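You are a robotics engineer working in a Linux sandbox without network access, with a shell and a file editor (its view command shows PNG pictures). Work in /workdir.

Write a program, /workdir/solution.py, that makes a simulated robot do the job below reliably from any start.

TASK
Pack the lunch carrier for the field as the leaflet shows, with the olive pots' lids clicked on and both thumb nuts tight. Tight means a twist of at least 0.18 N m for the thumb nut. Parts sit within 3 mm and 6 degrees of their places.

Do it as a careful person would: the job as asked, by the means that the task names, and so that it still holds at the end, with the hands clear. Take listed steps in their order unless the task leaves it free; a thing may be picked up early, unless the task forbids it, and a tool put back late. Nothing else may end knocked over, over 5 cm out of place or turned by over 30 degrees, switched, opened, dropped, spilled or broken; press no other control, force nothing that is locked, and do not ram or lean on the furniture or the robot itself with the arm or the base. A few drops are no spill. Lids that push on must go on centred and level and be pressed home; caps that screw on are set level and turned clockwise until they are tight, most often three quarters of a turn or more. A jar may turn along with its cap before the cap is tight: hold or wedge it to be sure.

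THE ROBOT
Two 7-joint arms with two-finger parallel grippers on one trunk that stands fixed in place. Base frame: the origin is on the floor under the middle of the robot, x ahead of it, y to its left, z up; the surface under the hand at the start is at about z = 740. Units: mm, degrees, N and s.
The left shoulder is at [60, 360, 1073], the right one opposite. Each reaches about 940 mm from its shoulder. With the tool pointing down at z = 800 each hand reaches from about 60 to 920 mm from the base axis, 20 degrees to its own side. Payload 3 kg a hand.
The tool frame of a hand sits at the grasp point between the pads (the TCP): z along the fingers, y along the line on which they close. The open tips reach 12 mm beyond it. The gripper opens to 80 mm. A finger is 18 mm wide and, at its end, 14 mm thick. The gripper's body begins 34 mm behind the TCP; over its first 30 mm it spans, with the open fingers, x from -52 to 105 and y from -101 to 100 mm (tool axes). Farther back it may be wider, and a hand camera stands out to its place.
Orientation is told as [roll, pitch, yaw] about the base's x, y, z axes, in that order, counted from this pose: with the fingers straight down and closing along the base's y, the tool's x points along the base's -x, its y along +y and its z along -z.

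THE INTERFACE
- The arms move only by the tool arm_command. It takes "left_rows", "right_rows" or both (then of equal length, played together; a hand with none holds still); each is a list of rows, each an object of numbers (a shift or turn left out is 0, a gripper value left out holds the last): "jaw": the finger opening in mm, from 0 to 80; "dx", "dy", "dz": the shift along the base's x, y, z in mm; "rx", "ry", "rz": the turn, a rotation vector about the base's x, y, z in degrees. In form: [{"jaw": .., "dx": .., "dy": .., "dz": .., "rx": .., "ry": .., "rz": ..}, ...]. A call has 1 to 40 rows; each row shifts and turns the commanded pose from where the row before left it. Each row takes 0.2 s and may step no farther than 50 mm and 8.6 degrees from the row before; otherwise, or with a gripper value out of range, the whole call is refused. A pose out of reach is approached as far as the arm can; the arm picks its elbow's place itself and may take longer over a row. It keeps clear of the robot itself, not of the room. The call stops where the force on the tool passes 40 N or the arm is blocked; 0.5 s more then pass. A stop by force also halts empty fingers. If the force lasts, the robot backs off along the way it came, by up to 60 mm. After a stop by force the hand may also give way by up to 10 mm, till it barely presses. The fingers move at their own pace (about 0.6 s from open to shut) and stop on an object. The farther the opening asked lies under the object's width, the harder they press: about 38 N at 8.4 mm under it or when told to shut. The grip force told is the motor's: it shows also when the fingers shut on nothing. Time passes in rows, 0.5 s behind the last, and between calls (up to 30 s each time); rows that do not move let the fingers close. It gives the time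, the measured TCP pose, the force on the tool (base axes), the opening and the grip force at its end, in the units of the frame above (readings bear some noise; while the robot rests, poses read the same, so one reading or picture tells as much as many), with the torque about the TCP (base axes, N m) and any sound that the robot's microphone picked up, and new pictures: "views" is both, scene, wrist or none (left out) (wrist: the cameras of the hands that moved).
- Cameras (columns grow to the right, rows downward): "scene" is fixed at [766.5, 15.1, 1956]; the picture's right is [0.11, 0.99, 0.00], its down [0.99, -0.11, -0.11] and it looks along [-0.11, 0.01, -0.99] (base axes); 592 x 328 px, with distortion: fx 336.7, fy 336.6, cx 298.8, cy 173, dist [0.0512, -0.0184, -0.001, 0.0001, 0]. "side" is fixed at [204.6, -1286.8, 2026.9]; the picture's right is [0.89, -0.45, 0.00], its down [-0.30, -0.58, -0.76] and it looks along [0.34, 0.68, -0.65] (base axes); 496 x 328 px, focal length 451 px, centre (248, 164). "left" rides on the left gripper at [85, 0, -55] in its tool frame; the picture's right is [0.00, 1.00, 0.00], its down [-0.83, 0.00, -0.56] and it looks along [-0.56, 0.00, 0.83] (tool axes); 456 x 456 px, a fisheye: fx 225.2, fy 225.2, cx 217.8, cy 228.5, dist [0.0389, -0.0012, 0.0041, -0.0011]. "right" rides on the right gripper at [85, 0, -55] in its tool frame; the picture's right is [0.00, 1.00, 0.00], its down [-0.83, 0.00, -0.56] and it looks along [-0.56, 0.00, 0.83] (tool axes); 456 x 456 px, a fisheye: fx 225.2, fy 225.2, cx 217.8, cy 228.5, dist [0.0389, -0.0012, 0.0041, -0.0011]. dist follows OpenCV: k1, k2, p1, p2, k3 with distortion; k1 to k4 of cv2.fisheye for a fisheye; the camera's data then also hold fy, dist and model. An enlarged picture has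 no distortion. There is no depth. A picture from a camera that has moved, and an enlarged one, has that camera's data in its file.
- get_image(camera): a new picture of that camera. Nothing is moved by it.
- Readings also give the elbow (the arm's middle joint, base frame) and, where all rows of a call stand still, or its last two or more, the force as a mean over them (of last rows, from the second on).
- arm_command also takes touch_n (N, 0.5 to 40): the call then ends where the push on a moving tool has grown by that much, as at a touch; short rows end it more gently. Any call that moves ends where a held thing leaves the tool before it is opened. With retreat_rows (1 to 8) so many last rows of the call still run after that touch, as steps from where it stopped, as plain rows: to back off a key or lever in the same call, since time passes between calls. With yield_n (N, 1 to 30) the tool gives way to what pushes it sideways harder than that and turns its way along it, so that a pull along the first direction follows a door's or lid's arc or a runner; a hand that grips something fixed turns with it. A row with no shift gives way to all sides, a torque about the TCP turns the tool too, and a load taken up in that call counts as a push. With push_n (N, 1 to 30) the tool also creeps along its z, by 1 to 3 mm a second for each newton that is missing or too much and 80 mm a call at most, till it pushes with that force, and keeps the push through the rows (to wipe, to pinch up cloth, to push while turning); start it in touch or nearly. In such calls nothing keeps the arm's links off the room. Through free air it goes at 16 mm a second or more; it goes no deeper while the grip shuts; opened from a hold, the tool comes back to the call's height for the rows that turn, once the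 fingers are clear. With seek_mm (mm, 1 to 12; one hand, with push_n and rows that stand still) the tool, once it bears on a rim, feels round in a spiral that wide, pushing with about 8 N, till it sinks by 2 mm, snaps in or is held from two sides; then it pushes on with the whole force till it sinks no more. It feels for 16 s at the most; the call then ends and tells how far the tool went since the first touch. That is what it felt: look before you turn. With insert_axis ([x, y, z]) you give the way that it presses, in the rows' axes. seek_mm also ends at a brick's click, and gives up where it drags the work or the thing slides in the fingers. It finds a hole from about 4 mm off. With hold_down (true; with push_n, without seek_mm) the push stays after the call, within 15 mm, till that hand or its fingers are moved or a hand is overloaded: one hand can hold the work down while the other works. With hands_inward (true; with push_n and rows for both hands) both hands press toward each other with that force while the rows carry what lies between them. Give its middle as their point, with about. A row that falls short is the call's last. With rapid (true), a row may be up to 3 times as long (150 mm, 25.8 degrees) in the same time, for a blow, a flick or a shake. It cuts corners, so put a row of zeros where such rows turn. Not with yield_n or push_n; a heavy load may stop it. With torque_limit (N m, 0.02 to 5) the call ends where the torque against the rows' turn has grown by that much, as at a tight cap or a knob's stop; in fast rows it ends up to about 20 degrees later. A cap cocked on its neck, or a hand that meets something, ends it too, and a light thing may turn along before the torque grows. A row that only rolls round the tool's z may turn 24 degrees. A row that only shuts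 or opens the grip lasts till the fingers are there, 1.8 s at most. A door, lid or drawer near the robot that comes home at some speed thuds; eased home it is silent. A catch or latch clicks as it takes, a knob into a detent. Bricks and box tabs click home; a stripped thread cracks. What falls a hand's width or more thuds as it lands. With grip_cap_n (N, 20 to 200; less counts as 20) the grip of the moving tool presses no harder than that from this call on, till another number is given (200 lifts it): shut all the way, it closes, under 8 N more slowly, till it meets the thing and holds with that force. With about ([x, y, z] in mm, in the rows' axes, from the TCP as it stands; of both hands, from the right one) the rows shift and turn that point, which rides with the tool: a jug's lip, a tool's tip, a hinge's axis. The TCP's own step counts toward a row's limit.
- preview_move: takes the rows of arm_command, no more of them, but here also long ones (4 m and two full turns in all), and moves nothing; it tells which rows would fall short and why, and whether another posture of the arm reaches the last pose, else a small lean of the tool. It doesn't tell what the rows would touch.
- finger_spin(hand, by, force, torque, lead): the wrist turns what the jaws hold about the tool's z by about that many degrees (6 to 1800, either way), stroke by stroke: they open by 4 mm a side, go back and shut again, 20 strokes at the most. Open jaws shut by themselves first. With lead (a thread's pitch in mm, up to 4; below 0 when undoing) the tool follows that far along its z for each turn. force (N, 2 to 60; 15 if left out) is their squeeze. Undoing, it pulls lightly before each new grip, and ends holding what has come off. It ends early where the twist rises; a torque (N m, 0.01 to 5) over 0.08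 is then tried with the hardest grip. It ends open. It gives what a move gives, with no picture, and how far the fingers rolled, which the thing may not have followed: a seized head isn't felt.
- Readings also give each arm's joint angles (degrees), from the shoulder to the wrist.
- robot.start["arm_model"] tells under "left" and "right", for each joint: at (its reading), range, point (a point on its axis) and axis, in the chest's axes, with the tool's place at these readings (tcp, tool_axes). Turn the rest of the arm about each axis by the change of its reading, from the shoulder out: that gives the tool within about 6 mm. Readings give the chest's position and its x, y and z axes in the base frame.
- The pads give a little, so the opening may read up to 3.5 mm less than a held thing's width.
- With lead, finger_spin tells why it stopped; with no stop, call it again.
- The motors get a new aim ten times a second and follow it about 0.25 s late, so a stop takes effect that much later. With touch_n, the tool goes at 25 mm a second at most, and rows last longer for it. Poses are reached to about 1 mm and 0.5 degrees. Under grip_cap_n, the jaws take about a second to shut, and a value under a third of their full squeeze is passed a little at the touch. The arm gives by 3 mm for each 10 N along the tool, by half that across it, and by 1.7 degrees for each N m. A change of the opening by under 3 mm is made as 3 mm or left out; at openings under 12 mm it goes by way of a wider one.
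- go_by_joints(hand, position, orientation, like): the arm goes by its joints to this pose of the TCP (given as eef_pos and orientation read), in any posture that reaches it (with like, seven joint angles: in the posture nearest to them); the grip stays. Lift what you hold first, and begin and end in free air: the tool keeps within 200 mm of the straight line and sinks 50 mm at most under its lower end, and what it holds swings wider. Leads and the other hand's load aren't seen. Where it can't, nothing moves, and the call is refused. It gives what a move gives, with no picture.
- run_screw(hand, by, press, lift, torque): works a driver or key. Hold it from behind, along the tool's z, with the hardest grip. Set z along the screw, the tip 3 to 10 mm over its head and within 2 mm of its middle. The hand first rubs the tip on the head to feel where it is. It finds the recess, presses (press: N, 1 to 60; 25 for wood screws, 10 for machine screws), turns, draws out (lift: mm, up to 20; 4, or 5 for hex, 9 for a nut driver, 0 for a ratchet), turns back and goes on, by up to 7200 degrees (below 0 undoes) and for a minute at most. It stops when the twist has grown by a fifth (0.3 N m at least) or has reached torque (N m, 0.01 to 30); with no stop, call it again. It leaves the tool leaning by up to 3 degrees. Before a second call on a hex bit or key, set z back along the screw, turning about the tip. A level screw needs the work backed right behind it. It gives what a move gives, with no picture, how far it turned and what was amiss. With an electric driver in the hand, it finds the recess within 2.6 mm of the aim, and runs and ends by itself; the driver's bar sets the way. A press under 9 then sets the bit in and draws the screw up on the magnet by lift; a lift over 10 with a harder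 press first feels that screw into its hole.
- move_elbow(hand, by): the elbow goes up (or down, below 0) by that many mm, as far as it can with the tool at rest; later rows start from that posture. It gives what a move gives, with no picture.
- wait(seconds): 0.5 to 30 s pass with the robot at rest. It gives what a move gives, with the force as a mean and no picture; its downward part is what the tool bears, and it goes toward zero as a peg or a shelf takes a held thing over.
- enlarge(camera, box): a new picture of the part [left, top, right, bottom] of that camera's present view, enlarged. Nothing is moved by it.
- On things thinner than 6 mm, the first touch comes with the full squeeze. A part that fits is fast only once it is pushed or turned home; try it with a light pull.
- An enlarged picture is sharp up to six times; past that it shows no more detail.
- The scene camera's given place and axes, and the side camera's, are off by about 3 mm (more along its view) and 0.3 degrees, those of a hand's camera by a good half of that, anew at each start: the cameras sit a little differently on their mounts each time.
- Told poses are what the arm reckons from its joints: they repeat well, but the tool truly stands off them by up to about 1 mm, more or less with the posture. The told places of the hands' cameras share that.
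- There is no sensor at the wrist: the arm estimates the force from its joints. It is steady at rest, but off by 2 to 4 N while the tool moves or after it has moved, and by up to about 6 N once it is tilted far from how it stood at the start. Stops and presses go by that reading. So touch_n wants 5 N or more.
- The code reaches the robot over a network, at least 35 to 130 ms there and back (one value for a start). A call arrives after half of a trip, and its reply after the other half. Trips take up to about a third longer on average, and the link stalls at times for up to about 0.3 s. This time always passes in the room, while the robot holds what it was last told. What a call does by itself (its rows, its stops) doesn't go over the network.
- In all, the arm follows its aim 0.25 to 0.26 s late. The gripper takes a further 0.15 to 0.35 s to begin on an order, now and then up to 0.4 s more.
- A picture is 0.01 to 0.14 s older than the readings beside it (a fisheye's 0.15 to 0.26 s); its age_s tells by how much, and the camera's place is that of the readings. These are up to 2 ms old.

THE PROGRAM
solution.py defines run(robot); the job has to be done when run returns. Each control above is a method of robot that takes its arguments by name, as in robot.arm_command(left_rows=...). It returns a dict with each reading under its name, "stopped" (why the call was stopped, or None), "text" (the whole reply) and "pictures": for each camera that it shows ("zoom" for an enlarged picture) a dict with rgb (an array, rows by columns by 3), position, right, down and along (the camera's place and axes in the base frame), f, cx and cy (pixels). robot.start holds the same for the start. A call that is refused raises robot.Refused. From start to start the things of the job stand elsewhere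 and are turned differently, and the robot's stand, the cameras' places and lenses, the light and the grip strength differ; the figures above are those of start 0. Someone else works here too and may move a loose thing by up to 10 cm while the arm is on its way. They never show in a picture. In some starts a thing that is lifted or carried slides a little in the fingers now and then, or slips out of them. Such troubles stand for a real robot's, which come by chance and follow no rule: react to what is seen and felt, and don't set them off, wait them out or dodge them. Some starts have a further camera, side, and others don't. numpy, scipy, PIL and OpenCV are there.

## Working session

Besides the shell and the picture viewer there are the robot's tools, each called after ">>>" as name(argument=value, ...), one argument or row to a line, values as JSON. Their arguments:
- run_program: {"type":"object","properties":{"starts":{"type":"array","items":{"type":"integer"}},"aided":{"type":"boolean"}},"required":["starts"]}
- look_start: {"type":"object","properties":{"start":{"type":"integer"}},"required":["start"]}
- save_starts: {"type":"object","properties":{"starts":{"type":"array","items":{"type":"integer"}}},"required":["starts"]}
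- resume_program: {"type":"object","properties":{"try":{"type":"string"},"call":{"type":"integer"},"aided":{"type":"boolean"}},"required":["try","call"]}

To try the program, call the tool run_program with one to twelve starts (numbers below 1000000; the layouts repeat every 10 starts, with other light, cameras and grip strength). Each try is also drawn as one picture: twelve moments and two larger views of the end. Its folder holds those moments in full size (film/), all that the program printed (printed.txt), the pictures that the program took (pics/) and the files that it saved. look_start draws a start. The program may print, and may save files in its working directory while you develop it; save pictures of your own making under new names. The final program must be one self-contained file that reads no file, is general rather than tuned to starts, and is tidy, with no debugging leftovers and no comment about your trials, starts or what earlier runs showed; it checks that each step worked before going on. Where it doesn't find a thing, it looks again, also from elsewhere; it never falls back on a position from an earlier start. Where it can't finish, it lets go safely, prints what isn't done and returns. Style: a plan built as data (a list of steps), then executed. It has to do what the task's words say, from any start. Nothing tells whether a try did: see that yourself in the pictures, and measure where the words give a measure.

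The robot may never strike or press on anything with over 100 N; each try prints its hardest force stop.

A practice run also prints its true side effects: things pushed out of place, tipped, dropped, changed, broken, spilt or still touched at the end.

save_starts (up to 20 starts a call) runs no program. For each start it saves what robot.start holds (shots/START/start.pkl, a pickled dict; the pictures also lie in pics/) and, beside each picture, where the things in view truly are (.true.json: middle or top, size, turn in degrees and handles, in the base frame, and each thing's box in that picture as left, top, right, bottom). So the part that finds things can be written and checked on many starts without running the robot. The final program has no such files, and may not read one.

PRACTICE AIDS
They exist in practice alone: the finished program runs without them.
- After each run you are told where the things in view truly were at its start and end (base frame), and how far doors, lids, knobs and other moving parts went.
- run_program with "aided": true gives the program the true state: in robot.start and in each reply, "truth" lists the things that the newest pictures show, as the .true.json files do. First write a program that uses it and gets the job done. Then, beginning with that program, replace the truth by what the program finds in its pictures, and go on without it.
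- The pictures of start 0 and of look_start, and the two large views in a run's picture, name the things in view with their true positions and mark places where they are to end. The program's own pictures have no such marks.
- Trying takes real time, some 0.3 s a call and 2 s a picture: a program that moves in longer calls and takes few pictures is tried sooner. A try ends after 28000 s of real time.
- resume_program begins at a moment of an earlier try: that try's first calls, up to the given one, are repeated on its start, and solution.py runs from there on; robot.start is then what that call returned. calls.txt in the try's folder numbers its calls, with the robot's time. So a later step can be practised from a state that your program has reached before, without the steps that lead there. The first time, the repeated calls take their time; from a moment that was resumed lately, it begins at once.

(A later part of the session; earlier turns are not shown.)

```bash
cd /workdir && cat src/c_seeing.py dev/debug.py dev/show.py dev/slides.py dev/data.py dev/build.sh
```

```text
# ------------------------------------------------------------------------------------------ seeing

SHADES = {
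    "light": lambda light, rg, gb: light,
    "dark": lambda light, rg, gb: -light,
    "red": lambda light, rg, gb: rg,
    "yellow": lambda light, rg, gb: gb,
    "green": lambda light, rg, gb: np.minimum(-rg, gb),
    "warm": lambda light, rg, gb: rg + gb,
    "cool": lambda light, rg, gb: -rg - gb,
    "beige": lambda light, rg, gb: 3 * (rg + gb),
    "grey": lambda light, rg, gb: -3 * (rg + gb),
    "crust": lambda light, rg, gb: light + gb,
    "hole": lambda light, rg, gb: -light - gb,
}


def camera_pose(data):
    frame = pose(data["position"])
    frame[:3, :3] = Rotation.from_matrix(np.transpose([data[k] for k in ("right", "down", "along")])).as_matrix()
    return frame


class Picture:
    """A hand camera's picture with the pose that it was taken from."""

    def __init__(self, data, camera):
        self.data, self.camera, self.eye = data, camera, origin(camera)
        self.fisheye = data.get("model") == "fisheye"
        red, green, blue = np.log(cv2.GaussianBlur(data["rgb"].astype(np.float32), (0, 0), 0.6) + 6).transpose(2, 0, 1)
        self.tone = np.dstack([(red + green + blue) / 3, red - green, green - blue])

    def project(self, points):
        data = self.data
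        local = carried(inv(self.camera), points)
        if self.fisheye:
            radius = norm(local[..., :2], axis=-1) + 1e-9
            angle = np.arctan2(radius, local[..., 2])
            scale = angle * np.polyval([*data["dist"][::-1], 1], angle ** 2) / radius
        else:
            scale = 1 / np.maximum(local[..., 2], 1)
        return local[..., :2] * scale[..., None] * [data["f"], data.get("fy", data["f"])] + [data["cx"], data["cy"]]

    def shows(self, points):
        pixels, size = self.project(points), np.array(self.tone.shape[1::-1])
        inside = ((pixels > 4) & (pixels < size - 5)).all(-1)
        return inside & (norm(pixels - size / 2, axis=-1) < 0.52 * size[0]) if self.fisheye else inside

    def tones(self, points):
        """Log brightness, red over green and green over blue, where a 2D array of points is seen."""
        pixels = self.project(points).astype(np.float32)
        return cv2.remap(self.tone, pixels, None, cv2.INTER_LINEAR).transpose(2, 0, 1)

    def contrast(self, shade, points, outward):
        """From -1 to 1: how much stronger the shade is inside these edge points than outside.

        Without a shade: how much more the picture changes across the edge than along it.
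        """
        inner, outer = self.tones(points - outward), self.tones(points + outward)
        if shade is None:
            along = np.cross(points - self.eye, outward) / norm(points - self.eye, axis=-1, keepdims=True)
            across, along = norm(inner - outer, axis=0), norm(self.tones(points - along) - self.tones(points + along), axis=0)
            return (across - along) / (across + along + 0.05)
        step = SHADES[shade](*inner) - SHADES[shade](*outer)
        return step / (abs(step) + 0.1)


def ramp(x, low, high):
    return np.clip((x - low) / (high - low), 0, 1)


def colours(picture, points, wood):
    """How well each colour, as it differs from the table's wood, matches what is seen at these points."""
    light, rg, gb = picture.tones(points) - wood[:, None, None]
    cool = ramp(-rg - gb, 0.1, 0.25) * ramp(-gb, 0.02, 0.1)
    rough = cv2.blur(abs(light - cv2.blur(light, (3, 3))), (3, 3))
    return {"red": ramp(rg, 0.3, 0.55), "blue": ramp(-rg, 0.2, 0.35) * ramp(-gb, 0.3, 0.45),
            "green": ramp(-rg, 0.22, 0.32) * ramp(gb, -0.2, -0.1), "yellow": ramp(gb - rg, 0.08, 0.22),
            "cool": cool, "pale": cool * ramp(light, -0.6, -0.3), "dark": ramp(-light, 0.15, 0.45),
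            "crust": ramp(rough, 0.008, 0.02) * ramp(cv2.blur(rg + gb, (3, 3)), -0.05, 0.08)}


def level_grid(middle, half, cell=2.0):
    steps = np.arange(-half, half + 1, cell)
    return lattice(steps, steps, [0]).reshape(len(steps), -1, 3) + middle


def wood_tone(picture, near):
    return np.median(picture.tones(level_grid((max(near[0], 680), near[1], TABLE), 130, 4)), axis=(1, 2))


def ear_yaw(picture, wood, middle):
    """The direction in which pale metal stands out on both sides of a rim round this middle."""
    yaws = np.arange(0, 180, 2.0)
    ears = colours(picture, middle + unit(yaws)[:, None] * np.r_[-88:-73, 74:89][:, None], wood)["pale"]
    return yaws[gaussian_filter1d(ears.mean(1), 2.5, mode="wrap").argmax()]


def spot(picture, wood, kind, middle, reach):
    """(score, thing) for all that looks like this kind and stands within reach of the middle, on its level."""
    height, least, marks = kind.marks
    cells = level_grid(middle + height * UP, reach + 100)
    seen = colours(picture, cells, wood)
    offsets = level_grid(0, 100)
    yaws = np.arange(0, 180, 5.0)

    def mean(colour, mask):
        return cv2.filter2D(seen[colour], -1, mask.astype(np.float32) / mask.sum())

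    if kind is HANDLE:
        scores = []
        for yaw in yaws:
            along, across = abs(offsets @ unit(yaw)), abs(offsets @ unit(yaw + 90))
            scores.append(mean("cool", (along > 45) & (along < 90) & (across < 11))
                          - 1.3 * mean("cool", (along < 100) & (across < 24) & ((along > 94) | (across > 16))))
        score = np.max(scores, 0)
    else:
        radius = norm(offsets, axis=-1)
        score = sum(weight * mean(colour, (radius >= inner) & (radius <= outer)) for colour, inner, outer, weight in marks)
    found = []
    for i, j in np.argwhere((score == cv2.dilate(score, np.ones((13, 13)))) & (score > least) & (apart(cells, middle) < reach)):
        yaw = 0.0
        if kind is HANDLE:
            yaw = yaws[np.argmax([s[i, j] for s in scores])]
        elif kind.eared:
            yaw = ear_yaw(picture, wood, cells[i, j])
        found.append((score[i, j], Thing(kind, upright(cells[i, j] - height * UP, yaw))))
    return found


def silhouette(points, eye, count):
    """Evenly spaced points on the outline of a convex shape as the eye sees it, with their outward normals."""
    middle = points.mean(0)
    rays = points - eye
    flat = rays @ np.linalg.svd([middle - eye])[2][1:].T / (rays @ (middle - eye))[:, None] * norm(middle - eye) ** 2
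    corners = points[cv2.convexHull(flat.astype(np.float32), returnPoints=False)[:, 0]]
    sides = np.roll(corners, -1, 0) - corners
    ends = np.cumsum(norm(sides, axis=1))
    spaced = (np.arange(count) + 0.5) / count * ends[-1]
    i = np.searchsorted(ends, spaced)
    along = sides[i] / norm(sides[i], axis=1, keepdims=True)
    edge = corners[i] + sides[i] - along * (ends[i] - spaced)[:, None]
    normal = np.cross(along, edge - eye)
    return edge, normal / norm(normal, axis=1, keepdims=True) * np.sign(((edge - middle) * normal).sum(1, keepdims=True))


def fit(picture, outline, guess, reach, free=(0, 1), axes=None):
    """The pose near the guess at which an outline matches the picture best, and how well (0 to 1).

    free lists what may change, of the shifts (0 to 2) and turns (3 to 5) in the given axes (the part's own
    if left out). A search over a grid comes first, then least squares on the nearest edges.
    """
    axes = guess if axes is None else axes
    size = max(norm(carried(inv(axes) @ guess, points), axis=1).max() for _, _, points in outline)
    twists = np.diag([1, 1, 1] + [1 / size] * 3)[list(free)]
    middle = carried(guess, outline[0][2].mean(0))
    pixel = 1 / norm(np.diff(picture.project([middle, middle + picture.camera[:3, 0]]), axis=0))
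    steps = np.linspace(-1, 1, int(2500 ** (1 / len(free))) | 1)
    for span in (reach, reach / 4, 0, 0, 0):
        edges = []
        for shade, count, points in outline:
            edge, normal = silhouette(carried(guess, points), picture.eye, count // 2 if span else count)
            local = carried(inv(axes), edge)
            motion = (twists[:, None, :3] + np.cross(twists[:, None, 3:], local)) @ axes[:3, :3].T
            edges.append((shade, edge, normal, motion))
        if span:
            trials = span * lattice(*[steps] * len(free))
            width = max(0.7 * span * (steps[1] - steps[0]), 1.5 * pixel)
            score = sum((picture.contrast(shade, edge + np.tensordot(trials, motion, 1), width * normal)
                         * picture.shows(edge)).sum(1) for shade, edge, normal, motion in edges)
            change = trials[np.argmax(score - 0.1 * norm(trials, axis=1) / span)]
        else:
            offsets = np.linspace(-1, 1, 61) * max(min(1.2, 0.1 * np.ptp(outline[0][2][:, 0])), 3 * pixel)
            strength = np.hstack([picture.contrast(shade, edge + offsets[:, None, None] * normal, 1.5 * pixel * normal)
                                  for shade, edge, normal, _ in edges])
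            strength = gaussian_filter1d(strength, 0.7 * pixel / (offsets[1] - offsets[0]), axis=0)
            shown = np.concatenate([picture.shows(edge) for _, edge, _, _ in edges])
            miss = offsets[strength.argmax(0)]
            weight = shown * strength.max(0).clip(0) * (1 - (miss / offsets[-1]) ** 2)
            lever = np.hstack([(motion * normal).sum(-1) for _, _, normal, motion in edges]) * weight
            change = np.linalg.solve(lever @ lever.T + 0.3 * np.eye(len(free)), lever @ (weight * miss))
        twist = change @ twists
        guess = axes @ pose(twist[:3], np.degrees(twist[3:])) @ inv(axes) @ guess
    return guess, weight.sum() / max(shown.sum(), len(shown) / 3)


def solve_mount(sightings, point):
    """How a camera sits off its told pose, from (picture, point as seen in it) pairs of one fixed point.

    Also gives the largest miss that is left.
    """
    def misses(values):
        mount, result = pose(values[:3], values[3:6]), []
        for picture, seen in sightings:
            ray = carried(inv(picture.camera), seen)
            local = carried(inv(camera_pose(picture.data) @ mount), point + values[6:])
            result.append(local[:2] - ray[:2] / ray[2] * local[2])
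        return np.ravel(result)

    spread = np.array([1.5, 1.5, 1.5, 0.25, 0.25, 0.25, 20, 20, 1])
    values = least_squares(lambda v: np.r_[misses(v) / 0.2, v / spread], np.zeros(9)).x
    return pose(values[:3], values[3:6]), abs(misses(values)).max()



# ======================= debug layer
import pickle, time, traceback
np.set_printoptions(precision=2, suppress=True, linewidth=200)
LOG = []; TEXTS = []; STATE = dict(step="", calls=0, reply=None)
class Spy:
    def __init__(s, robot): s._r = robot; s.start = robot.start; s.Refused = robot.Refused
    def __getattr__(s, name):
        def call(**k):
            r = getattr(s._r, name)(**k); STATE["calls"] += 1; STATE["reply"] = r
            if name in ("enlarge", "get_image"): STATE["npic"] = STATE.get("npic", 0) + 1
            else:
                STATE["moves"] = STATE.get("moves", 0) + 1
                TEXTS.append(f"#{STATE['calls']} {name} " + str({a: (b if not a.endswith('rows') else (len(b), {q: round(sum(x.get(q, 0) for x in b), 1) for q in ('dx', 'dy', 'dz', 'rx', 'ry', 'rz')}, b[-1].get('jaw'))) for a, b in k.items()}) + "\n" + "\n".join("    " + l for l in r["text"].splitlines() if not l.startswith("truth")))
            if r.get("stopped"): print("    stop:", r["stopped"][:28], r["stopped"][28:][:60] if "changed by as much" not in r["stopped"] else "touch", [r[a + "_eef_pos"] for a in ("left", "right") if a + "_rows" in k or k.get("hand") == a], [r[a + "_wrist_force"] for a in ("left", "right") if a + "_rows" in k])
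            for l in r["text"].splitlines():
                if l.startswith("heard") or "out of reach" in l: print("    " + l)
            return r
        return call
def truth_near(name_pose):
    t = (STATE["reply"] or {}).get("truth")
    if not t: return ""
    t = t["things"] if isinstance(t, dict) else t
    if not t: return ""
    o = min(t, key=lambda o: norm(np.r_[o["centre"][:2], o["foot_top_z"][0]] - origin(name_pose)))
    d = origin(name_pose) - np.r_[o["centre"][:2], o["foot_top_z"][0]]
    extra = "".join(f" || frame {f['centre'][:2]} {f['yaw']}" for f in t if f["name"] == "carrier frame" and STATE["step"].startswith("tighten"))
    return (f" | err {d.round(1)} yaw {o['yaw']} tilt {o['tilt']}" if norm(d) < 25 else "") + extra
_fit = fit
def fit(picture, outline, guess, reach, free=(0, 1), axes=None):
    found, score = _fit(picture, outline, guess, reach, free, axes)
    name = [k.name for k in KINDS + (STUD,) if k.outline[0] is outline[0]][0]
    d = inv(guess if axes is None else axes) @ found @ inv(guess) @ (guess if axes is None else axes)
    print(f"  #{STATE['calls']} p{STATE['npic']} {'hand' if axes is not None else 'fit'} {name} {score:.2f} at {origin(found).round(1)} yaw {bearing(found[:3,0]):.1f} d {np.r_[origin(d), rotation_vector(d)][list(free)]}" + (truth_near(found) if name != "stud" else ""))
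    LOG.append(dict(n=STATE["calls"], npic=STATE["npic"], step=STATE["step"], name=name, edges=len(outline), camera=picture.camera, data={k: v for k, v in picture.data.items() if k != "rgb"}, guess=guess, found=found, score=score, reach=reach, free=free, axes=axes, truth=(STATE["reply"] or {}).get("truth")))
    return found, score
_solve = solve_mount
def solve_mount(sightings, point):
    m, miss = _solve(sightings, point); print("  mount", origin(m), rotation_vector(m), "miss %.2f" % miss, len(sightings)); return m, miss
_do = Packer.do
def do(self, step):
    STATE["step"] = f"{step.action} {step.name}"; print(f"== {STATE['step']} (move {STATE.get('moves', 0)})")
    return _do(self, step)
Packer.do = do
_choose = Packer.choose_grip
def choose_grip(self, arm, kind, grips, stations, skip=None):
    c = _choose(self, arm, kind, grips, stations, skip); pts = self.obstacles(skip)
    print("  grip", kind.name, [(arm.angles(p @ c[0]).round().tolist(), round(float(arm.clearance(p @ c[0], g, pts)), 1)) for p, (_, g) in zip(c[1:], stations)]); return c
Packer.choose_grip = choose_grip
_refresh = Packer.refresh
def refresh(self, arm):
    old = list(self.loose); _refresh(self, arm)
    new = [t for t in self.loose if not any(o.kind is t.kind and apart(o.place, t.place) < 15 for o in old)]
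    gone = [t for t in old if not any(o.kind is t.kind and apart(o.place, t.place) < 15 for o in self.loose)]
    if new or gone: print(f"  #{STATE['calls']} new", [(t.kind.name, *t.place[:2].round().astype(int).tolist()) for t in new], "gone", [(t.kind.name, *t.place[:2].round().astype(int).tolist()) for t in gone])
Packer.refresh = refresh
_lower = Arm.lower
def lower(self, height, beyond):
    z = self.place[2]; p = self.place.copy(); _lower(self, height, beyond); print(f"  lowered: left {height - (z - self.place[2]):.1f} side {(self.place - p)[:2]} F {self.force} gap {self.gap}")
Arm.lower = lower
_run = run
def run(robot):
    t0 = time.time()
    global HOLD
    HOLD = int(robot.start["left_eef_pos"][0] * 10) % 3 > 0
    import contextlib, io
    out = io.StringIO()
    with contextlib.redirect_stdout(out):
        try: _run(Spy(robot))
        except Exception: print(traceback.format_exc())
    open("dbg.txt", "w").write(out.getvalue())
    print("\n".join(l[:110] for l in out.getvalue().splitlines() if l and not l.startswith(("  ", "==")))[-450:])
    open("texts.txt", "w").write("\n".join(TEXTS))
    pickle.dump(LOG, open("log.pkl", "wb"))
    print("calls", STATE["calls"], "real", int(time.time() - t0), "clock", STATE["reply"].get("clock"))
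import sys; sys.path.insert(0,'/workdir/dev')
from data import *; from prog import *
KN={k.name:k for k in KINDS+(STUD,)}
def draw(run,e,poses=None,size=360):
    d=picdata(run,e); P=Picture(d,e['camera']); a=d['rgb'].copy(); s=size/a.shape[0]; a=cv2.resize(a,None,fx=s,fy=s,interpolation=cv2.INTER_AREA)
    for T,col in poses or ((e['guess'],(0,255,255)),(e['found'],(255,0,0))):
        for _,c,pts in KN[e['name']].outline[:e['edges']]:
            ed,_=silhouette(carried(T,pts),P.eye,c//2)
            for p in P.project(ed): cv2.circle(a,tuple(((p+0.5)*s-0.5).round().astype(int).tolist()),1 if col==(255,0,0) else 0,col,-1)
    cv2.putText(a,f"p{e['npic']} {e['score']:.2f}",(3,14),0,0.5,(255,255,0),1)
    return a
if __name__=='__main__':
    run=sys.argv[1]; cols=int(sys.argv[2]); size=int(sys.argv[3]); L={e['npic']:e for e in log(run)}
    save('m.png',tile([draw(run,L[int(n)],size=size) for n in sys.argv[4:]],cols))
import sys; sys.path.insert(0,'/workdir/dev')
from data import *; from prog import *
np.set_printoptions(precision=1, suppress=True, linewidth=200)
NAMES = {"frame":"carrier frame","red tin":"red lunch tin","blue tin":"blue lunch tin","cream tin":"cream lunch tin","pepper":"stuffed pepper","olive pot":"olive pot","pot lid":"olive pot lid","bread":"sesame bread ring","carrier lid":"carrier lid","handle":"carrier handle","thumb nut":"thumb nut"}
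def true_of(e):
    t=e['truth']; t=t['things'] if isinstance(t,dict) else t
    t=[o for o in t or [] if o['name']==NAMES[e['name']]]
    if not t: return None
    o=min(t,key=lambda o:norm(np.array(o['centre'])-origin(e['guess'])))
    return o if norm(np.array(o['centre'])-origin(e['guess']))<60 else None
def carries(run):
    out=[]; prev=None
    for e in log(run):
        if e['axes'] is None: prev=None; continue
        if prev is None: out.append([])
        out[-1].append(e); prev=e
    return out
if __name__=='__main__':
  for run in sys.argv[1:]:
    print(run)
    for c in carries(run):
        os_=[true_of(e) for e in c]
        if len(c)<2 or None in os_[:2]: continue
        p=[carried(inv(e['axes']),o['centre']) for e,o in zip(c,os_) if o]
        print('  %-12s p%d'%(c[0]['name'],c[0]['npic']),p[1]-p[0],'tilt',os_[1]['tilt'],'dyaw %.0f'%wrap(os_[1]['yaw']-os_[0]['yaw']-bearing(c[1]['axes'][:3,1])+bearing(c[0]['axes'][:3,1]),180))
import pickle, numpy as np, cv2
def log(run): return pickle.load(open(f'/workdir/runs/{run}/log.pkl','rb'))
def save(path,im): cv2.imwrite('/workdir/tmp/'+path,np.ascontiguousarray(im[...,::-1]))
def tile(ims,cols,scale=1):
    ims=[cv2.resize(np.ascontiguousarray(a),None,fx=scale,fy=scale,interpolation=cv2.INTER_AREA) if scale!=1 else a for a in ims]
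    h=max(a.shape[0] for a in ims); w=max(a.shape[1] for a in ims)
    M=np.zeros(((len(ims)+cols-1)//cols*h,cols*w,3),np.uint8)
    for i,a in enumerate(ims): M[i//cols*h:i//cols*h+a.shape[0], i%cols*w:i%cols*w+a.shape[1]]=a if a.ndim==3 else a[...,None]
    return M

import glob, os
def picfile(run, npic):
    fs=[f for f in sorted(glob.glob(f'/workdir/runs/{run}/pics/*.png'), key=lambda f:int(os.path.basename(f).split('_')[0])) if not os.path.basename(f).startswith('000_')]
    return fs[npic-1]
def picdata(run, e):
    return dict(e['data'], rgb=cv2.imread(picfile(run,e['npic']))[...,::-1].copy())
#!/bin/sh
cd /workdir
cat src/a_geometry.py src/b_parts.py src/c_seeing.py src/d_arm.py src/e_packer.py > dev/prog.py
cat dev/prog.py "$@" > solution.py
python3 -m py_compile solution.py && wc -l solution.py
```

```bash
cd /workdir && for s in 21 22 23 24 26 27 29 30; do echo "=== $s"; grep -n "tighten\|spin\|stop:" runs/024_start$s/dbg.txt | cut -c1-230 | tail -42 | head -22; done
```

```text
=== 21
45:    stop: stopped in row 11 (left hand touch [[733.8, 43.7, 793.2]] [[-0.6, 0.8, 0.7]]
71:    stop: stopped in row 12 (left hand touch [[783.3, 26.7, 784.5]] [[0.1, 1.3, 1.1]]
82:    stop: stopped in row 12 (left hand touch [[740.6, -24.1, 784.4]] [[-0.3, 0.1, 0.8]]
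93:    stop: stopped in row 12 (left hand touch [[736.1, 26.1, 784.4]] [[-0.4, 0.1, 2.1]]
105:    stop: stopped in row 12 (right han touch [[707.8, -26.1, 843.4]] [[1.8, 1.5, 0.6]]
116:    stop: stopped in row 12 (right han touch [[763.8, 28.7, 833.3]] [[-0.6, 0.2, 0.6]]
137:    stop: stopped in row 12 (right han touch [[762.7, 27.9, 839.3]] [[-0.2, 1.3, 1.0]]
142:    stop: stopped in row 12 (right han touch [[766.7, 40.0, 847.6]] [[-0.9, 1.2, 1.5]]
152:    stop: stopped in row 11 (right han touch [[765.1, -23.2, 839.9]] [[0.8, 0.5, 1.8]]
157:    stop: stopped in row 9 (right hand touch [[771.0, -32.0, 847.7]] [[-0.6, 0.4, 1.3]]
168:    stop: stopped in row 12 (left hand touch [[703.3, 24.2, 892.3]] [[0.0, 0.8, 0.5]]
185:    stop: stopped in row 12 (right han touch [[780.0, 5.2, 870.4]] [[-0.1, 0.0, 1.2]]
196:    stop: stopped in row 12 (right han touch [[780.5, 5.3, 919.1]] [[-1.3, -0.7, 1.1]]
207:    stop: stopped in row 12 (left hand touch [[777.8, 5.7, 955.7]] [[0.5, 0.7, 0.5]]
218:    stop: stopped in row 12 (right han touch [[785.4, -74.6, 942.3]] [[0.3, 0.7, 0.5]]
221:== tighten right nut (move 437)
224:  spin 360.0 4 [786.  -74.3 941.6] 1148.0 [1.8 1.7 1.6] [-1.6, 1.0, 0.2]
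226:  spin 360.0 4 [786.  -74.  940.5] 1177.6 [ 1.  -0.6 -0.3] [-1.1, 1.2, -0.1]
228:  spin 360.0 4 [786.4 -73.9 939.9] 1207.7 [0.3 2.6 0.1] [-0.8, 0.2, 0.4]
230:  spin 360.0 4 [786.1 -74.1 938.9] 1237.4 [ 1.4 -0.8  0.6] [0.6, 0.9, 0.9]
232:  spin 360.0 4 [786.5 -74.4 937.9] 1267.2 [0.  3.3 2.3] [0.4, 0.7, 1.2]
234:  spin 360.0 4 [787.1 -75.5 937.2] 1297.3 [ 0.3  1.2 -0.5] [-0.5, 0.8, -0.3]
=== 22
46:    stop: stopped in row 12 (left hand touch [[752.2, 45.6, 792.9]] [[-1.4, 0.2, -1.3]]
60:    stop: stopped in row 11 (left hand touch [[784.8, -21.4, 785.4]] [[-1.3, 0.9, -0.1]]
71:    stop: stopped in row 12 (left hand touch [[783.3, 22.2, 785.1]] [[-1.1, 0.2, -0.6]]
82:    stop: stopped in row 11 (left hand touch [[738.3, -25.2, 785.4]] [[-3.2, 0.0, -1.2]]
93:    stop: stopped in row 12 (left hand touch [[735.7, 24.8, 784.6]] [[-1.1, 1.8, -0.1]]
105:    stop: stopped in row 12 (right han touch [[703.6, -26.5, 843.0]] [[-0.7, -0.8, -0.4]]
115:    stop: stopped in row 12 (right han touch [[762.4, 27.5, 834.0]] [[-1.2, -1.1, 0.4]]
126:    stop: stopped in row 12 (right han touch [[761.9, -25.3, 833.9]] [[-0.8, -2.2, 1.7]]
137:    stop: stopped in row 12 (right han touch [[762.3, 27.1, 839.6]] [[-1.0, 0.7, 1.6]]
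142:    stop: stopped in row 12 (right han touch [[765.5, 38.4, 848.2]] [[-0.7, -1.5, 1.3]]
152:    stop: stopped in row 12 (right han touch [[761.2, -24.8, 839.1]] [[-1.0, -1.6, 1.4]]
160:    stop: stopped in row 12 (right han touch [[762.3, -29.9, 846.8]] [[-0.5, -0.9, 1.0]]
171:    stop: stopped in row 11 (left hand touch [[701.7, 23.7, 892.9]] [[-3.0, 1.8, -0.4]]
185:    stop: stopped in row 12 (right han touch [[777.3, 1.5, 870.7]] [[-1.6, -1.1, 2.2]]
196:    stop: stopped in row 12 (right han touch [[778.7, 2.4, 919.2]] [[-0.9, -1.2, 0.4]]
207:    stop: stopped in row 12 (left hand touch [[776.8, 2.5, 955.4]] [[-3.8, 0.3, 0.9]]
217:    stop: stopped in row 9 (right hand touch [[777.3, -77.2, 943.0]] [[-0.6, -1.6, 0.7]]
220:== tighten right nut (move 445)
223:  spin 360.0 4 [776.4 -77.  942.4] 1225.9 [-0.7 -0.6  0.8] [-4.2, -1.7, -2.0]
225:  spin 360.0 4 [776.3 -77.8 941.6] 1255.5 [-0.7 -1.6 -0.3] [-4.1, -1.1, -1.6]
227:  spin 360.0 4 [776.6 -76.8 940.6] 1285.2 [-0.3 -1.3  0.4] [-3.3, -2.1, -2.5]
229:  spin 360.0 4 [777.1 -77.7 939.5] 1314.7 [-0.6 -0.2  0.2] [-3.1, -1.6, -2.7]
=== 23
47:    stop: stopped in row 11 (right han touch [[641.4, -97.9, 758.8]] [[-1.3, -0.6, 0.6]]
65:    stop: stopped in row 12 (left hand touch [[785.3, -19.6, 784.8]] [[0.4, 1.6, 1.7]]
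76:    stop: stopped in row 11 (left hand touch [[782.8, 24.3, 784.9]] [[-1.4, 0.5, 1.7]]
87:    stop: stopped in row 12 (left hand touch [[740.0, -24.1, 785.1]] [[-0.5, -1.0, 0.1]]
97:    stop: stopped in row 12 (left hand touch [[738.1, -24.9, 784.8]] [[0.4, -0.4, 0.9]]
108:    stop: stopped in row 11 (left hand touch [[735.0, 24.8, 785.3]] [[0.0, -0.7, 1.9]]
120:    stop: stopped in row 12 (right han touch [[704.6, -26.4, 842.2]] [[-0.1, 0.2, 0.9]]
141:    stop: stopped in row 12 (right han touch [[763.7, -25.2, 833.6]] [[2.1, -1.1, 1.0]]
152:    stop: stopped in row 9 (right hand touch [[762.0, 28.0, 839.3]] [[0.2, -2.3, 3.0]]
157:    stop: stopped in row 11 (right han touch [[765.6, 37.0, 848.6]] [[0.8, -1.2, 2.4]]
167:    stop: stopped in row 10 (right han touch [[764.2, -25.2, 841.1]] [[-0.1, -0.7, 2.3]]
170:    stop: stopped in row 10 (right han touch [[764.0, -25.4, 838.9]] [[0.8, 1.0, 2.6]]
175:    stop: stopped in row 12 (right han touch [[769.6, -36.0, 848.2]] [[0.1, 0.4, 2.5]]
186:    stop: stopped in row 11 (left hand touch [[704.0, 25.5, 893.4]] [[0.5, -0.3, 2.2]]
201:    stop: stopped in row 12 (right han touch [[778.0, 2.0, 871.2]] [[-1.6, -0.8, 1.8]]
212:    stop: stopped in row 12 (right han touch [[777.9, 2.0, 919.2]] [[1.2, 0.1, 1.2]]
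223:    stop: stopped in row 12 (left hand touch [[775.9, 3.0, 956.4]] [[0.3, 0.0, 2.7]]
233:    stop: stopped in row 12 (right han touch [[777.5, -76.5, 942.5]] [[0.3, 0.4, 2.2]]
236:== tighten right nut (move 502)
239:    stop: the grip shut on nothing  [[776.3, -81.1, 950.9]] []
240:  spin 330.0 3 [776.3 -81.1 950.9] 1425.0 [ 1.1 -0.7  2.1] [-1.9, -0.4, 0.1]
242:tighten right nut: the nut isn't tight
=== 24
60:    stop: stopped in row 12 (left hand touch [[780.3, -22.0, 785.1]] [[0.9, -0.3, 2.0]]
72:    stop: stopped in row 12 (left hand touch [[782.2, 21.8, 784.3]] [[-2.3, 1.2, -0.5]]
83:    stop: stopped in row 12 (left hand touch [[733.5, -23.6, 784.1]] [[0.6, 1.2, 2.3]]
94:    stop: stopped in row 11 (left hand touch [[734.5, 27.5, 785.6]] [[-0.6, -0.6, 1.4]]
106:    stop: stopped in row 9 (right hand touch [[701.5, -21.0, 844.4]] [[0.0, 0.0, -1.9]]
116:    stop: stopped in row 12 (right han touch [[762.6, 27.8, 834.0]] [[0.7, 0.6, 1.2]]
127:    stop: stopped in row 12 (right han touch [[758.8, -25.0, 833.5]] [[0.8, 0.0, 1.5]]
139:    stop: stopped in row 12 (right han touch [[760.4, 28.2, 839.7]] [[-2.6, -0.3, 0.6]]
144:    stop: stopped in row 12 (right han touch [[765.7, 39.4, 848.1]] [[0.8, -0.4, 1.2]]
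155:    stop: stopped in row 12 (right han touch [[758.1, -23.6, 839.4]] [[0.2, 0.4, 2.4]]
160:    stop: stopped in row 12 (right han touch [[761.7, -35.0, 848.1]] [[-0.8, -0.6, 2.6]]
171:    stop: stopped in row 10 (left hand touch [[702.2, 28.0, 893.8]] [[-0.6, 0.1, -0.6]]
187:    stop: stopped in row 12 (right han touch [[779.2, 4.0, 871.0]] [[-0.4, 0.0, 0.7]]
197:    stop: stopped in row 12 (right han touch [[779.2, 3.7, 870.8]] [[0.0, -1.1, 1.4]]
208:    stop: stopped in row 12 (right han touch [[779.5, 3.8, 918.8]] [[0.8, 0.1, 1.7]]
219:    stop: stopped in row 12 (left hand touch [[777.6, 4.0, 955.4]] [[-0.3, -0.7, 0.0]]
228:    stop: stopped in row 3 (right hand ): the held thing left the tool; the commanded pose is now t [[688.4, -280.2, 991.4]] [[-0.2, 1.1, -0.7]]
242:    stop: stopped in row 11 (right han touch [[773.3, -75.0, 942.0]] [[-1.1, 0.5, -0.5]]
245:== tighten right nut (move 481)
248:    stop: the grip shut on nothing  [[773.6, -72.4, 939.7]] []
249:  spin 150.0 2 [773.6 -72.4 939.7] 1247.1 [-0.2 -0.4  1.5] [-0.9, 0.4, 0.0]
251:tighten right nut: the nut isn't tight
=== 26
140:    stop: stopped in row 12 (right han touch [[760.6, 26.8, 839.9]] [[-1.5, -1.0, 2.7]]
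145:    stop: stopped in row 12 (right han touch [[765.7, 37.4, 847.8]] [[-0.9, -1.5, 2.4]]
156:    stop: stopped in row 12 (right han touch [[760.6, -25.2, 839.7]] [[-1.6, 1.0, 2.2]]
161:    stop: stopped in row 12 (right han touch [[762.0, -29.6, 846.6]] [[1.0, 0.9, 1.4]]
172:    stop: stopped in row 11 (left hand touch [[702.8, 25.1, 893.0]] [[-0.9, 0.8, 0.7]]
188:    stop: stopped in row 11 (right han touch [[778.0, 3.3, 870.9]] [[-1.9, 0.5, 2.4]]
199:    stop: stopped in row 12 (right han touch [[777.6, 3.0, 918.5]] [[-0.9, 1.2, 2.3]]
210:    stop: stopped in row 12 (left hand touch [[776.5, 15.7, 955.8]] [[1.0, 0.2, -0.2]]
220:    stop: stopped in row 9 (right hand touch [[776.5, -75.4, 942.9]] [[-3.0, 1.4, 2.6]]
223:== tighten right nut (move 441)
226:  spin 360.0 4 [776.4 -75.9 941.7] 1169.0 [-1.5 -0.2  1.5] [0.6, 1.2, -0.1]
228:  spin 360.0 4 [776.1 -75.5 941. ] 1198.8 [-0.2  0.3  2.3] [0.5, 1.2, -0.3]
230:  spin 360.0 4 [775.6 -76.9 940.7] 1228.8 [ 1.1 -0.6  1.6] [1.0, 0.7, -0.1]
232:  spin 360.0 4 [776.  -76.8 940.6] 1258.1 [-0.4  0.3  1.1] [0.5, 1.0, 0.2]
234:  spin 360.0 4 [776.5 -76.6 940.1] 1287.4 [-1.8 -1.1  0.9] [-0.1, 0.7, 0.5]
236:  spin 360.0 4 [775.6 -78.1 939.2] 1316.9 [-0.9  0.8 -0.4] [-0.6, 1.1, -0.1]
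238:    stop: the twist at the wrist rose  to the torque asked for [[775.5, -77.1, 939.4]] []
239:  spin 46.0 2 [775.5 -77.1 939.4] 1331.5 [-0.2 -0.5  1.6] [-0.4, 1.1, -0.3]
250:    stop: stopped in row 11 (right han touch [[590.9, 203.3, 756.4]] [[0.2, 0.1, 2.9]]
264:    stop: stopped in row 10 (left hand touch [[777.5, 80.5, 942.5]] [[1.3, 0.3, 0.4]]
267:== tighten left nut (move 516)
270:  spin 360.0 4 [778.6  84.1 943.1] 1534.5 [0.1 0.3 0.4] [-0.6, -0.1, 0.5]
=== 27
38:    stop: stopped in row 11 (left hand touch [[752.4, 45.3, 793.5]] [[-2.8, 1.5, 1.5]]
52:    stop: stopped in row 12 (left hand touch [[785.5, -20.0, 784.6]] [[-1.0, 1.5, 2.5]]
63:    stop: stopped in row 12 (left hand touch [[783.9, 24.4, 785.3]] [[-0.4, 1.0, 1.7]]
74:    stop: stopped in row 12 (left hand touch [[738.8, -25.2, 784.8]] [[-0.7, 0.4, 2.1]]
85:    stop: stopped in row 12 (left hand touch [[735.9, 24.6, 784.5]] [[-0.9, 2.3, 1.5]]
97:    stop: stopped in row 12 (right han touch [[705.2, -26.0, 843.1]] [[0.0, 0.5, -0.5]]
108:    stop: stopped in row 12 (right han touch [[762.3, 28.5, 833.8]] [[-0.1, 0.2, 0.3]]
119:    stop: stopped in row 12 (right han touch [[762.7, -24.7, 834.1]] [[0.1, 0.7, 0.2]]
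130:    stop: stopped in row 12 (right han touch [[759.4, 27.5, 838.8]] [[-0.4, -0.1, 1.5]]
135:    stop: stopped in row 12 (right han touch [[763.2, 39.5, 848.4]] [[0.1, 0.2, 0.1]]
153:    stop: stopped in row 12 (right han touch [[762.1, -24.4, 839.4]] [[-1.6, 1.1, -0.2]]
158:    stop: stopped in row 11 (right han touch [[768.1, -33.8, 848.2]] [[-0.9, 0.7, 0.5]]
169:    stop: stopped in row 12 (left hand touch [[702.1, 23.4, 892.5]] [[-0.6, 0.2, 2.0]]
184:    stop: stopped in row 12 (right han touch [[779.9, 4.3, 871.0]] [[-0.4, 1.7, 0.7]]
205:    stop: stopped in row 12 (left hand touch [[779.1, 5.2, 955.0]] [[-0.6, 2.2, 2.1]]
215:    stop: stopped in row 10 (right han touch [[782.6, -74.1, 942.9]] [[0.6, 0.7, 1.0]]
218:== tighten right nut (move 434)
221:  spin 360.0 4 [783.8 -80.1 941.9] 1157.6 [ 0.5  0.3 -1.1] [-0.6, -2.2, -0.1]
223:  spin 360.0 4 [782.6 -80.5 940.5] 1187.3 [-0.6  0.8 -0.1] [-0.2, -2.4, 0.2]
225:  spin 360.0 4 [783.6 -80.4 939.5] 1216.8 [-0.7  0.7 -0.6] [-0.4, -1.5, 0.6]
227:  spin 360.0 4 [782.9 -80.4 938.9] 1245.8 [-0.5  0.1 -1. ] [-0.7, -1.6, 0.6]
229:  spin 360.0 4 [783.2 -79.9 937.9] 1275.3 [0.3 0.7 0. ] [-0.9, -1.4, 0.9]
=== 29
183:    stop: stopped in row 9 (right hand touch [[761.4, -26.0, 842.7]] [[-1.8, 1.6, 1.0]]
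186:    stop: stopped in row 5 (right hand touch [[763.8, -23.7, 847.4]] [[-2.9, 0.0, 0.2]]
189:    stop: stopped in row 8 (right hand touch [[760.7, -23.9, 843.2]] [[-1.2, 2.5, 1.6]]
192:    stop: stopped in row 8 (right hand touch [[763.6, -26.2, 846.6]] [[-1.8, 3.5, -0.2]]
195:    stop: stopped in row 6 (right hand touch [[762.4, -22.6, 846.4]] [[-0.3, 3.6, 0.6]]
199:    stop: stopped in row 10 (right han touch [[793.6, -163.2, 757.6]] [[-1.3, 2.3, 0.3]]
213:    stop: stopped in row 9 (right hand touch [[760.9, -22.6, 842.4]] [[-1.0, 0.5, -0.8]]
216:    stop: stopped in row 9 (right hand touch [[761.2, -22.4, 841.7]] [[-1.4, 2.5, -1.3]]
219:    stop: stopped in row 11 (right han touch [[762.4, -23.0, 839.5]] [[-1.6, 2.1, 0.4]]
224:    stop: stopped in row 9 (right hand touch [[761.3, -27.7, 846.6]] [[-1.6, 0.6, 1.4]]
235:    stop: stopped in row 13 (left hand touch [[707.7, 37.8, 924.8]] [[3.9, -0.7, -2.9]]
238:    stop: stopped in row 12 (left hand touch [[707.8, 37.2, 893.3]] [[-0.4, -0.6, 0.1]]
254:    stop: stopped in row 12 (right han touch [[784.8, 4.9, 871.2]] [[0.3, 0.7, 0.0]]
265:    stop: stopped in row 12 (right han touch [[784.7, 4.0, 918.7]] [[0.4, 1.3, 0.0]]
275:    stop: stopped in row 5 (left hand) : the held thing left the tool; the commanded pose is now th [[693.8, 163.9, 823.9]] [[-0.2, 0.5, -1.2]]
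285:    stop: stopped in row 12 (left hand touch [[782.5, 5.9, 955.5]] [[0.7, -0.6, 0.0]]
297:    stop: stopped in row 12 (right han touch [[784.7, -74.2, 942.3]] [[-2.1, 2.5, 0.1]]
300:== tighten right nut (move 590)
303:    stop: the grip shut on nothing  [[783.8, -72.6, 940.0]] []
304:  spin 150.0 2 [783.8 -72.6 940. ] 1455.6 [-1.2  1.1  0.1] [0.4, -0.3, 0.4]
306:tighten right nut: the nut isn't tight
318:  spin 360.0 4 [783.8 -95.8 941.4] 1513.9 [-0.7  1.5 -1.3] [2.8, -0.9, 0.2]
=== 30
38:    stop: stopped in row 12 (left hand touch [[752.0, 44.6, 792.9]] [[-3.5, -0.2, 3.9]]
47:    stop: stopped in row 12 (right han touch [[635.9, -63.3, 758.2]] [[-0.8, -2.1, 2.2]]
59:    stop: stopped in row 12 (left hand touch [[783.5, -17.9, 784.9]] [[-1.0, -0.1, 0.1]]
70:    stop: stopped in row 12 (left hand touch [[783.3, 24.8, 784.5]] [[0.1, -0.2, 0.5]]
81:    stop: stopped in row 12 (left hand touch [[736.5, -22.8, 784.6]] [[0.7, -0.7, -0.3]]
92:    stop: stopped in row 11 (left hand touch [[734.7, 27.4, 785.1]] [[0.5, -0.5, 0.3]]
104:    stop: stopped in row 11 (right han touch [[703.7, -23.4, 843.3]] [[1.5, -1.3, -0.4]]
114:    stop: stopped in row 12 (right han touch [[760.8, 29.0, 834.1]] [[0.1, -1.1, 1.1]]
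125:    stop: stopped in row 12 (right han touch [[761.5, -24.0, 834.0]] [[2.6, -2.1, 0.8]]
136:    stop: stopped in row 12 (right han touch [[759.9, 27.5, 839.2]] [[0.2, -2.5, 1.0]]
141:    stop: stopped in row 11 (right han touch [[764.1, 39.1, 848.3]] [[0.6, -1.3, 1.9]]
151:    stop: stopped in row 12 (right han touch [[762.1, -23.0, 839.8]] [[2.9, -1.3, 0.5]]
156:    stop: stopped in row 12 (right han touch [[767.3, -33.6, 848.2]] [[0.9, -0.6, 2.9]]
167:    stop: stopped in row 12 (left hand touch [[702.2, 25.7, 892.9]] [[0.1, 0.0, 0.0]]
181:    stop: stopped in row 12 (right han touch [[780.0, 6.1, 871.2]] [[0.6, -0.5, 0.9]]
193:    stop: stopped in row 12 (right han touch [[780.9, 6.4, 918.7]] [[0.7, 0.3, 0.0]]
204:    stop: stopped in row 12 (left hand touch [[778.2, 5.8, 954.6]] [[0.0, -1.2, 0.7]]
215:    stop: stopped in row 12 (right han touch [[784.2, -71.9, 942.1]] [[0.9, -0.1, 0.9]]
218:== tighten right nut (move 445)
221:    stop: the grip shut on nothing  [[785.4, -70.6, 939.5]] []
222:  spin 150.0 2 [785.4 -70.6 939.5] 1181.3 [-0.2 -1.1  0. ] [0.4, -1.4, 0.1]
224:tighten right nut: the nut isn't tight
```

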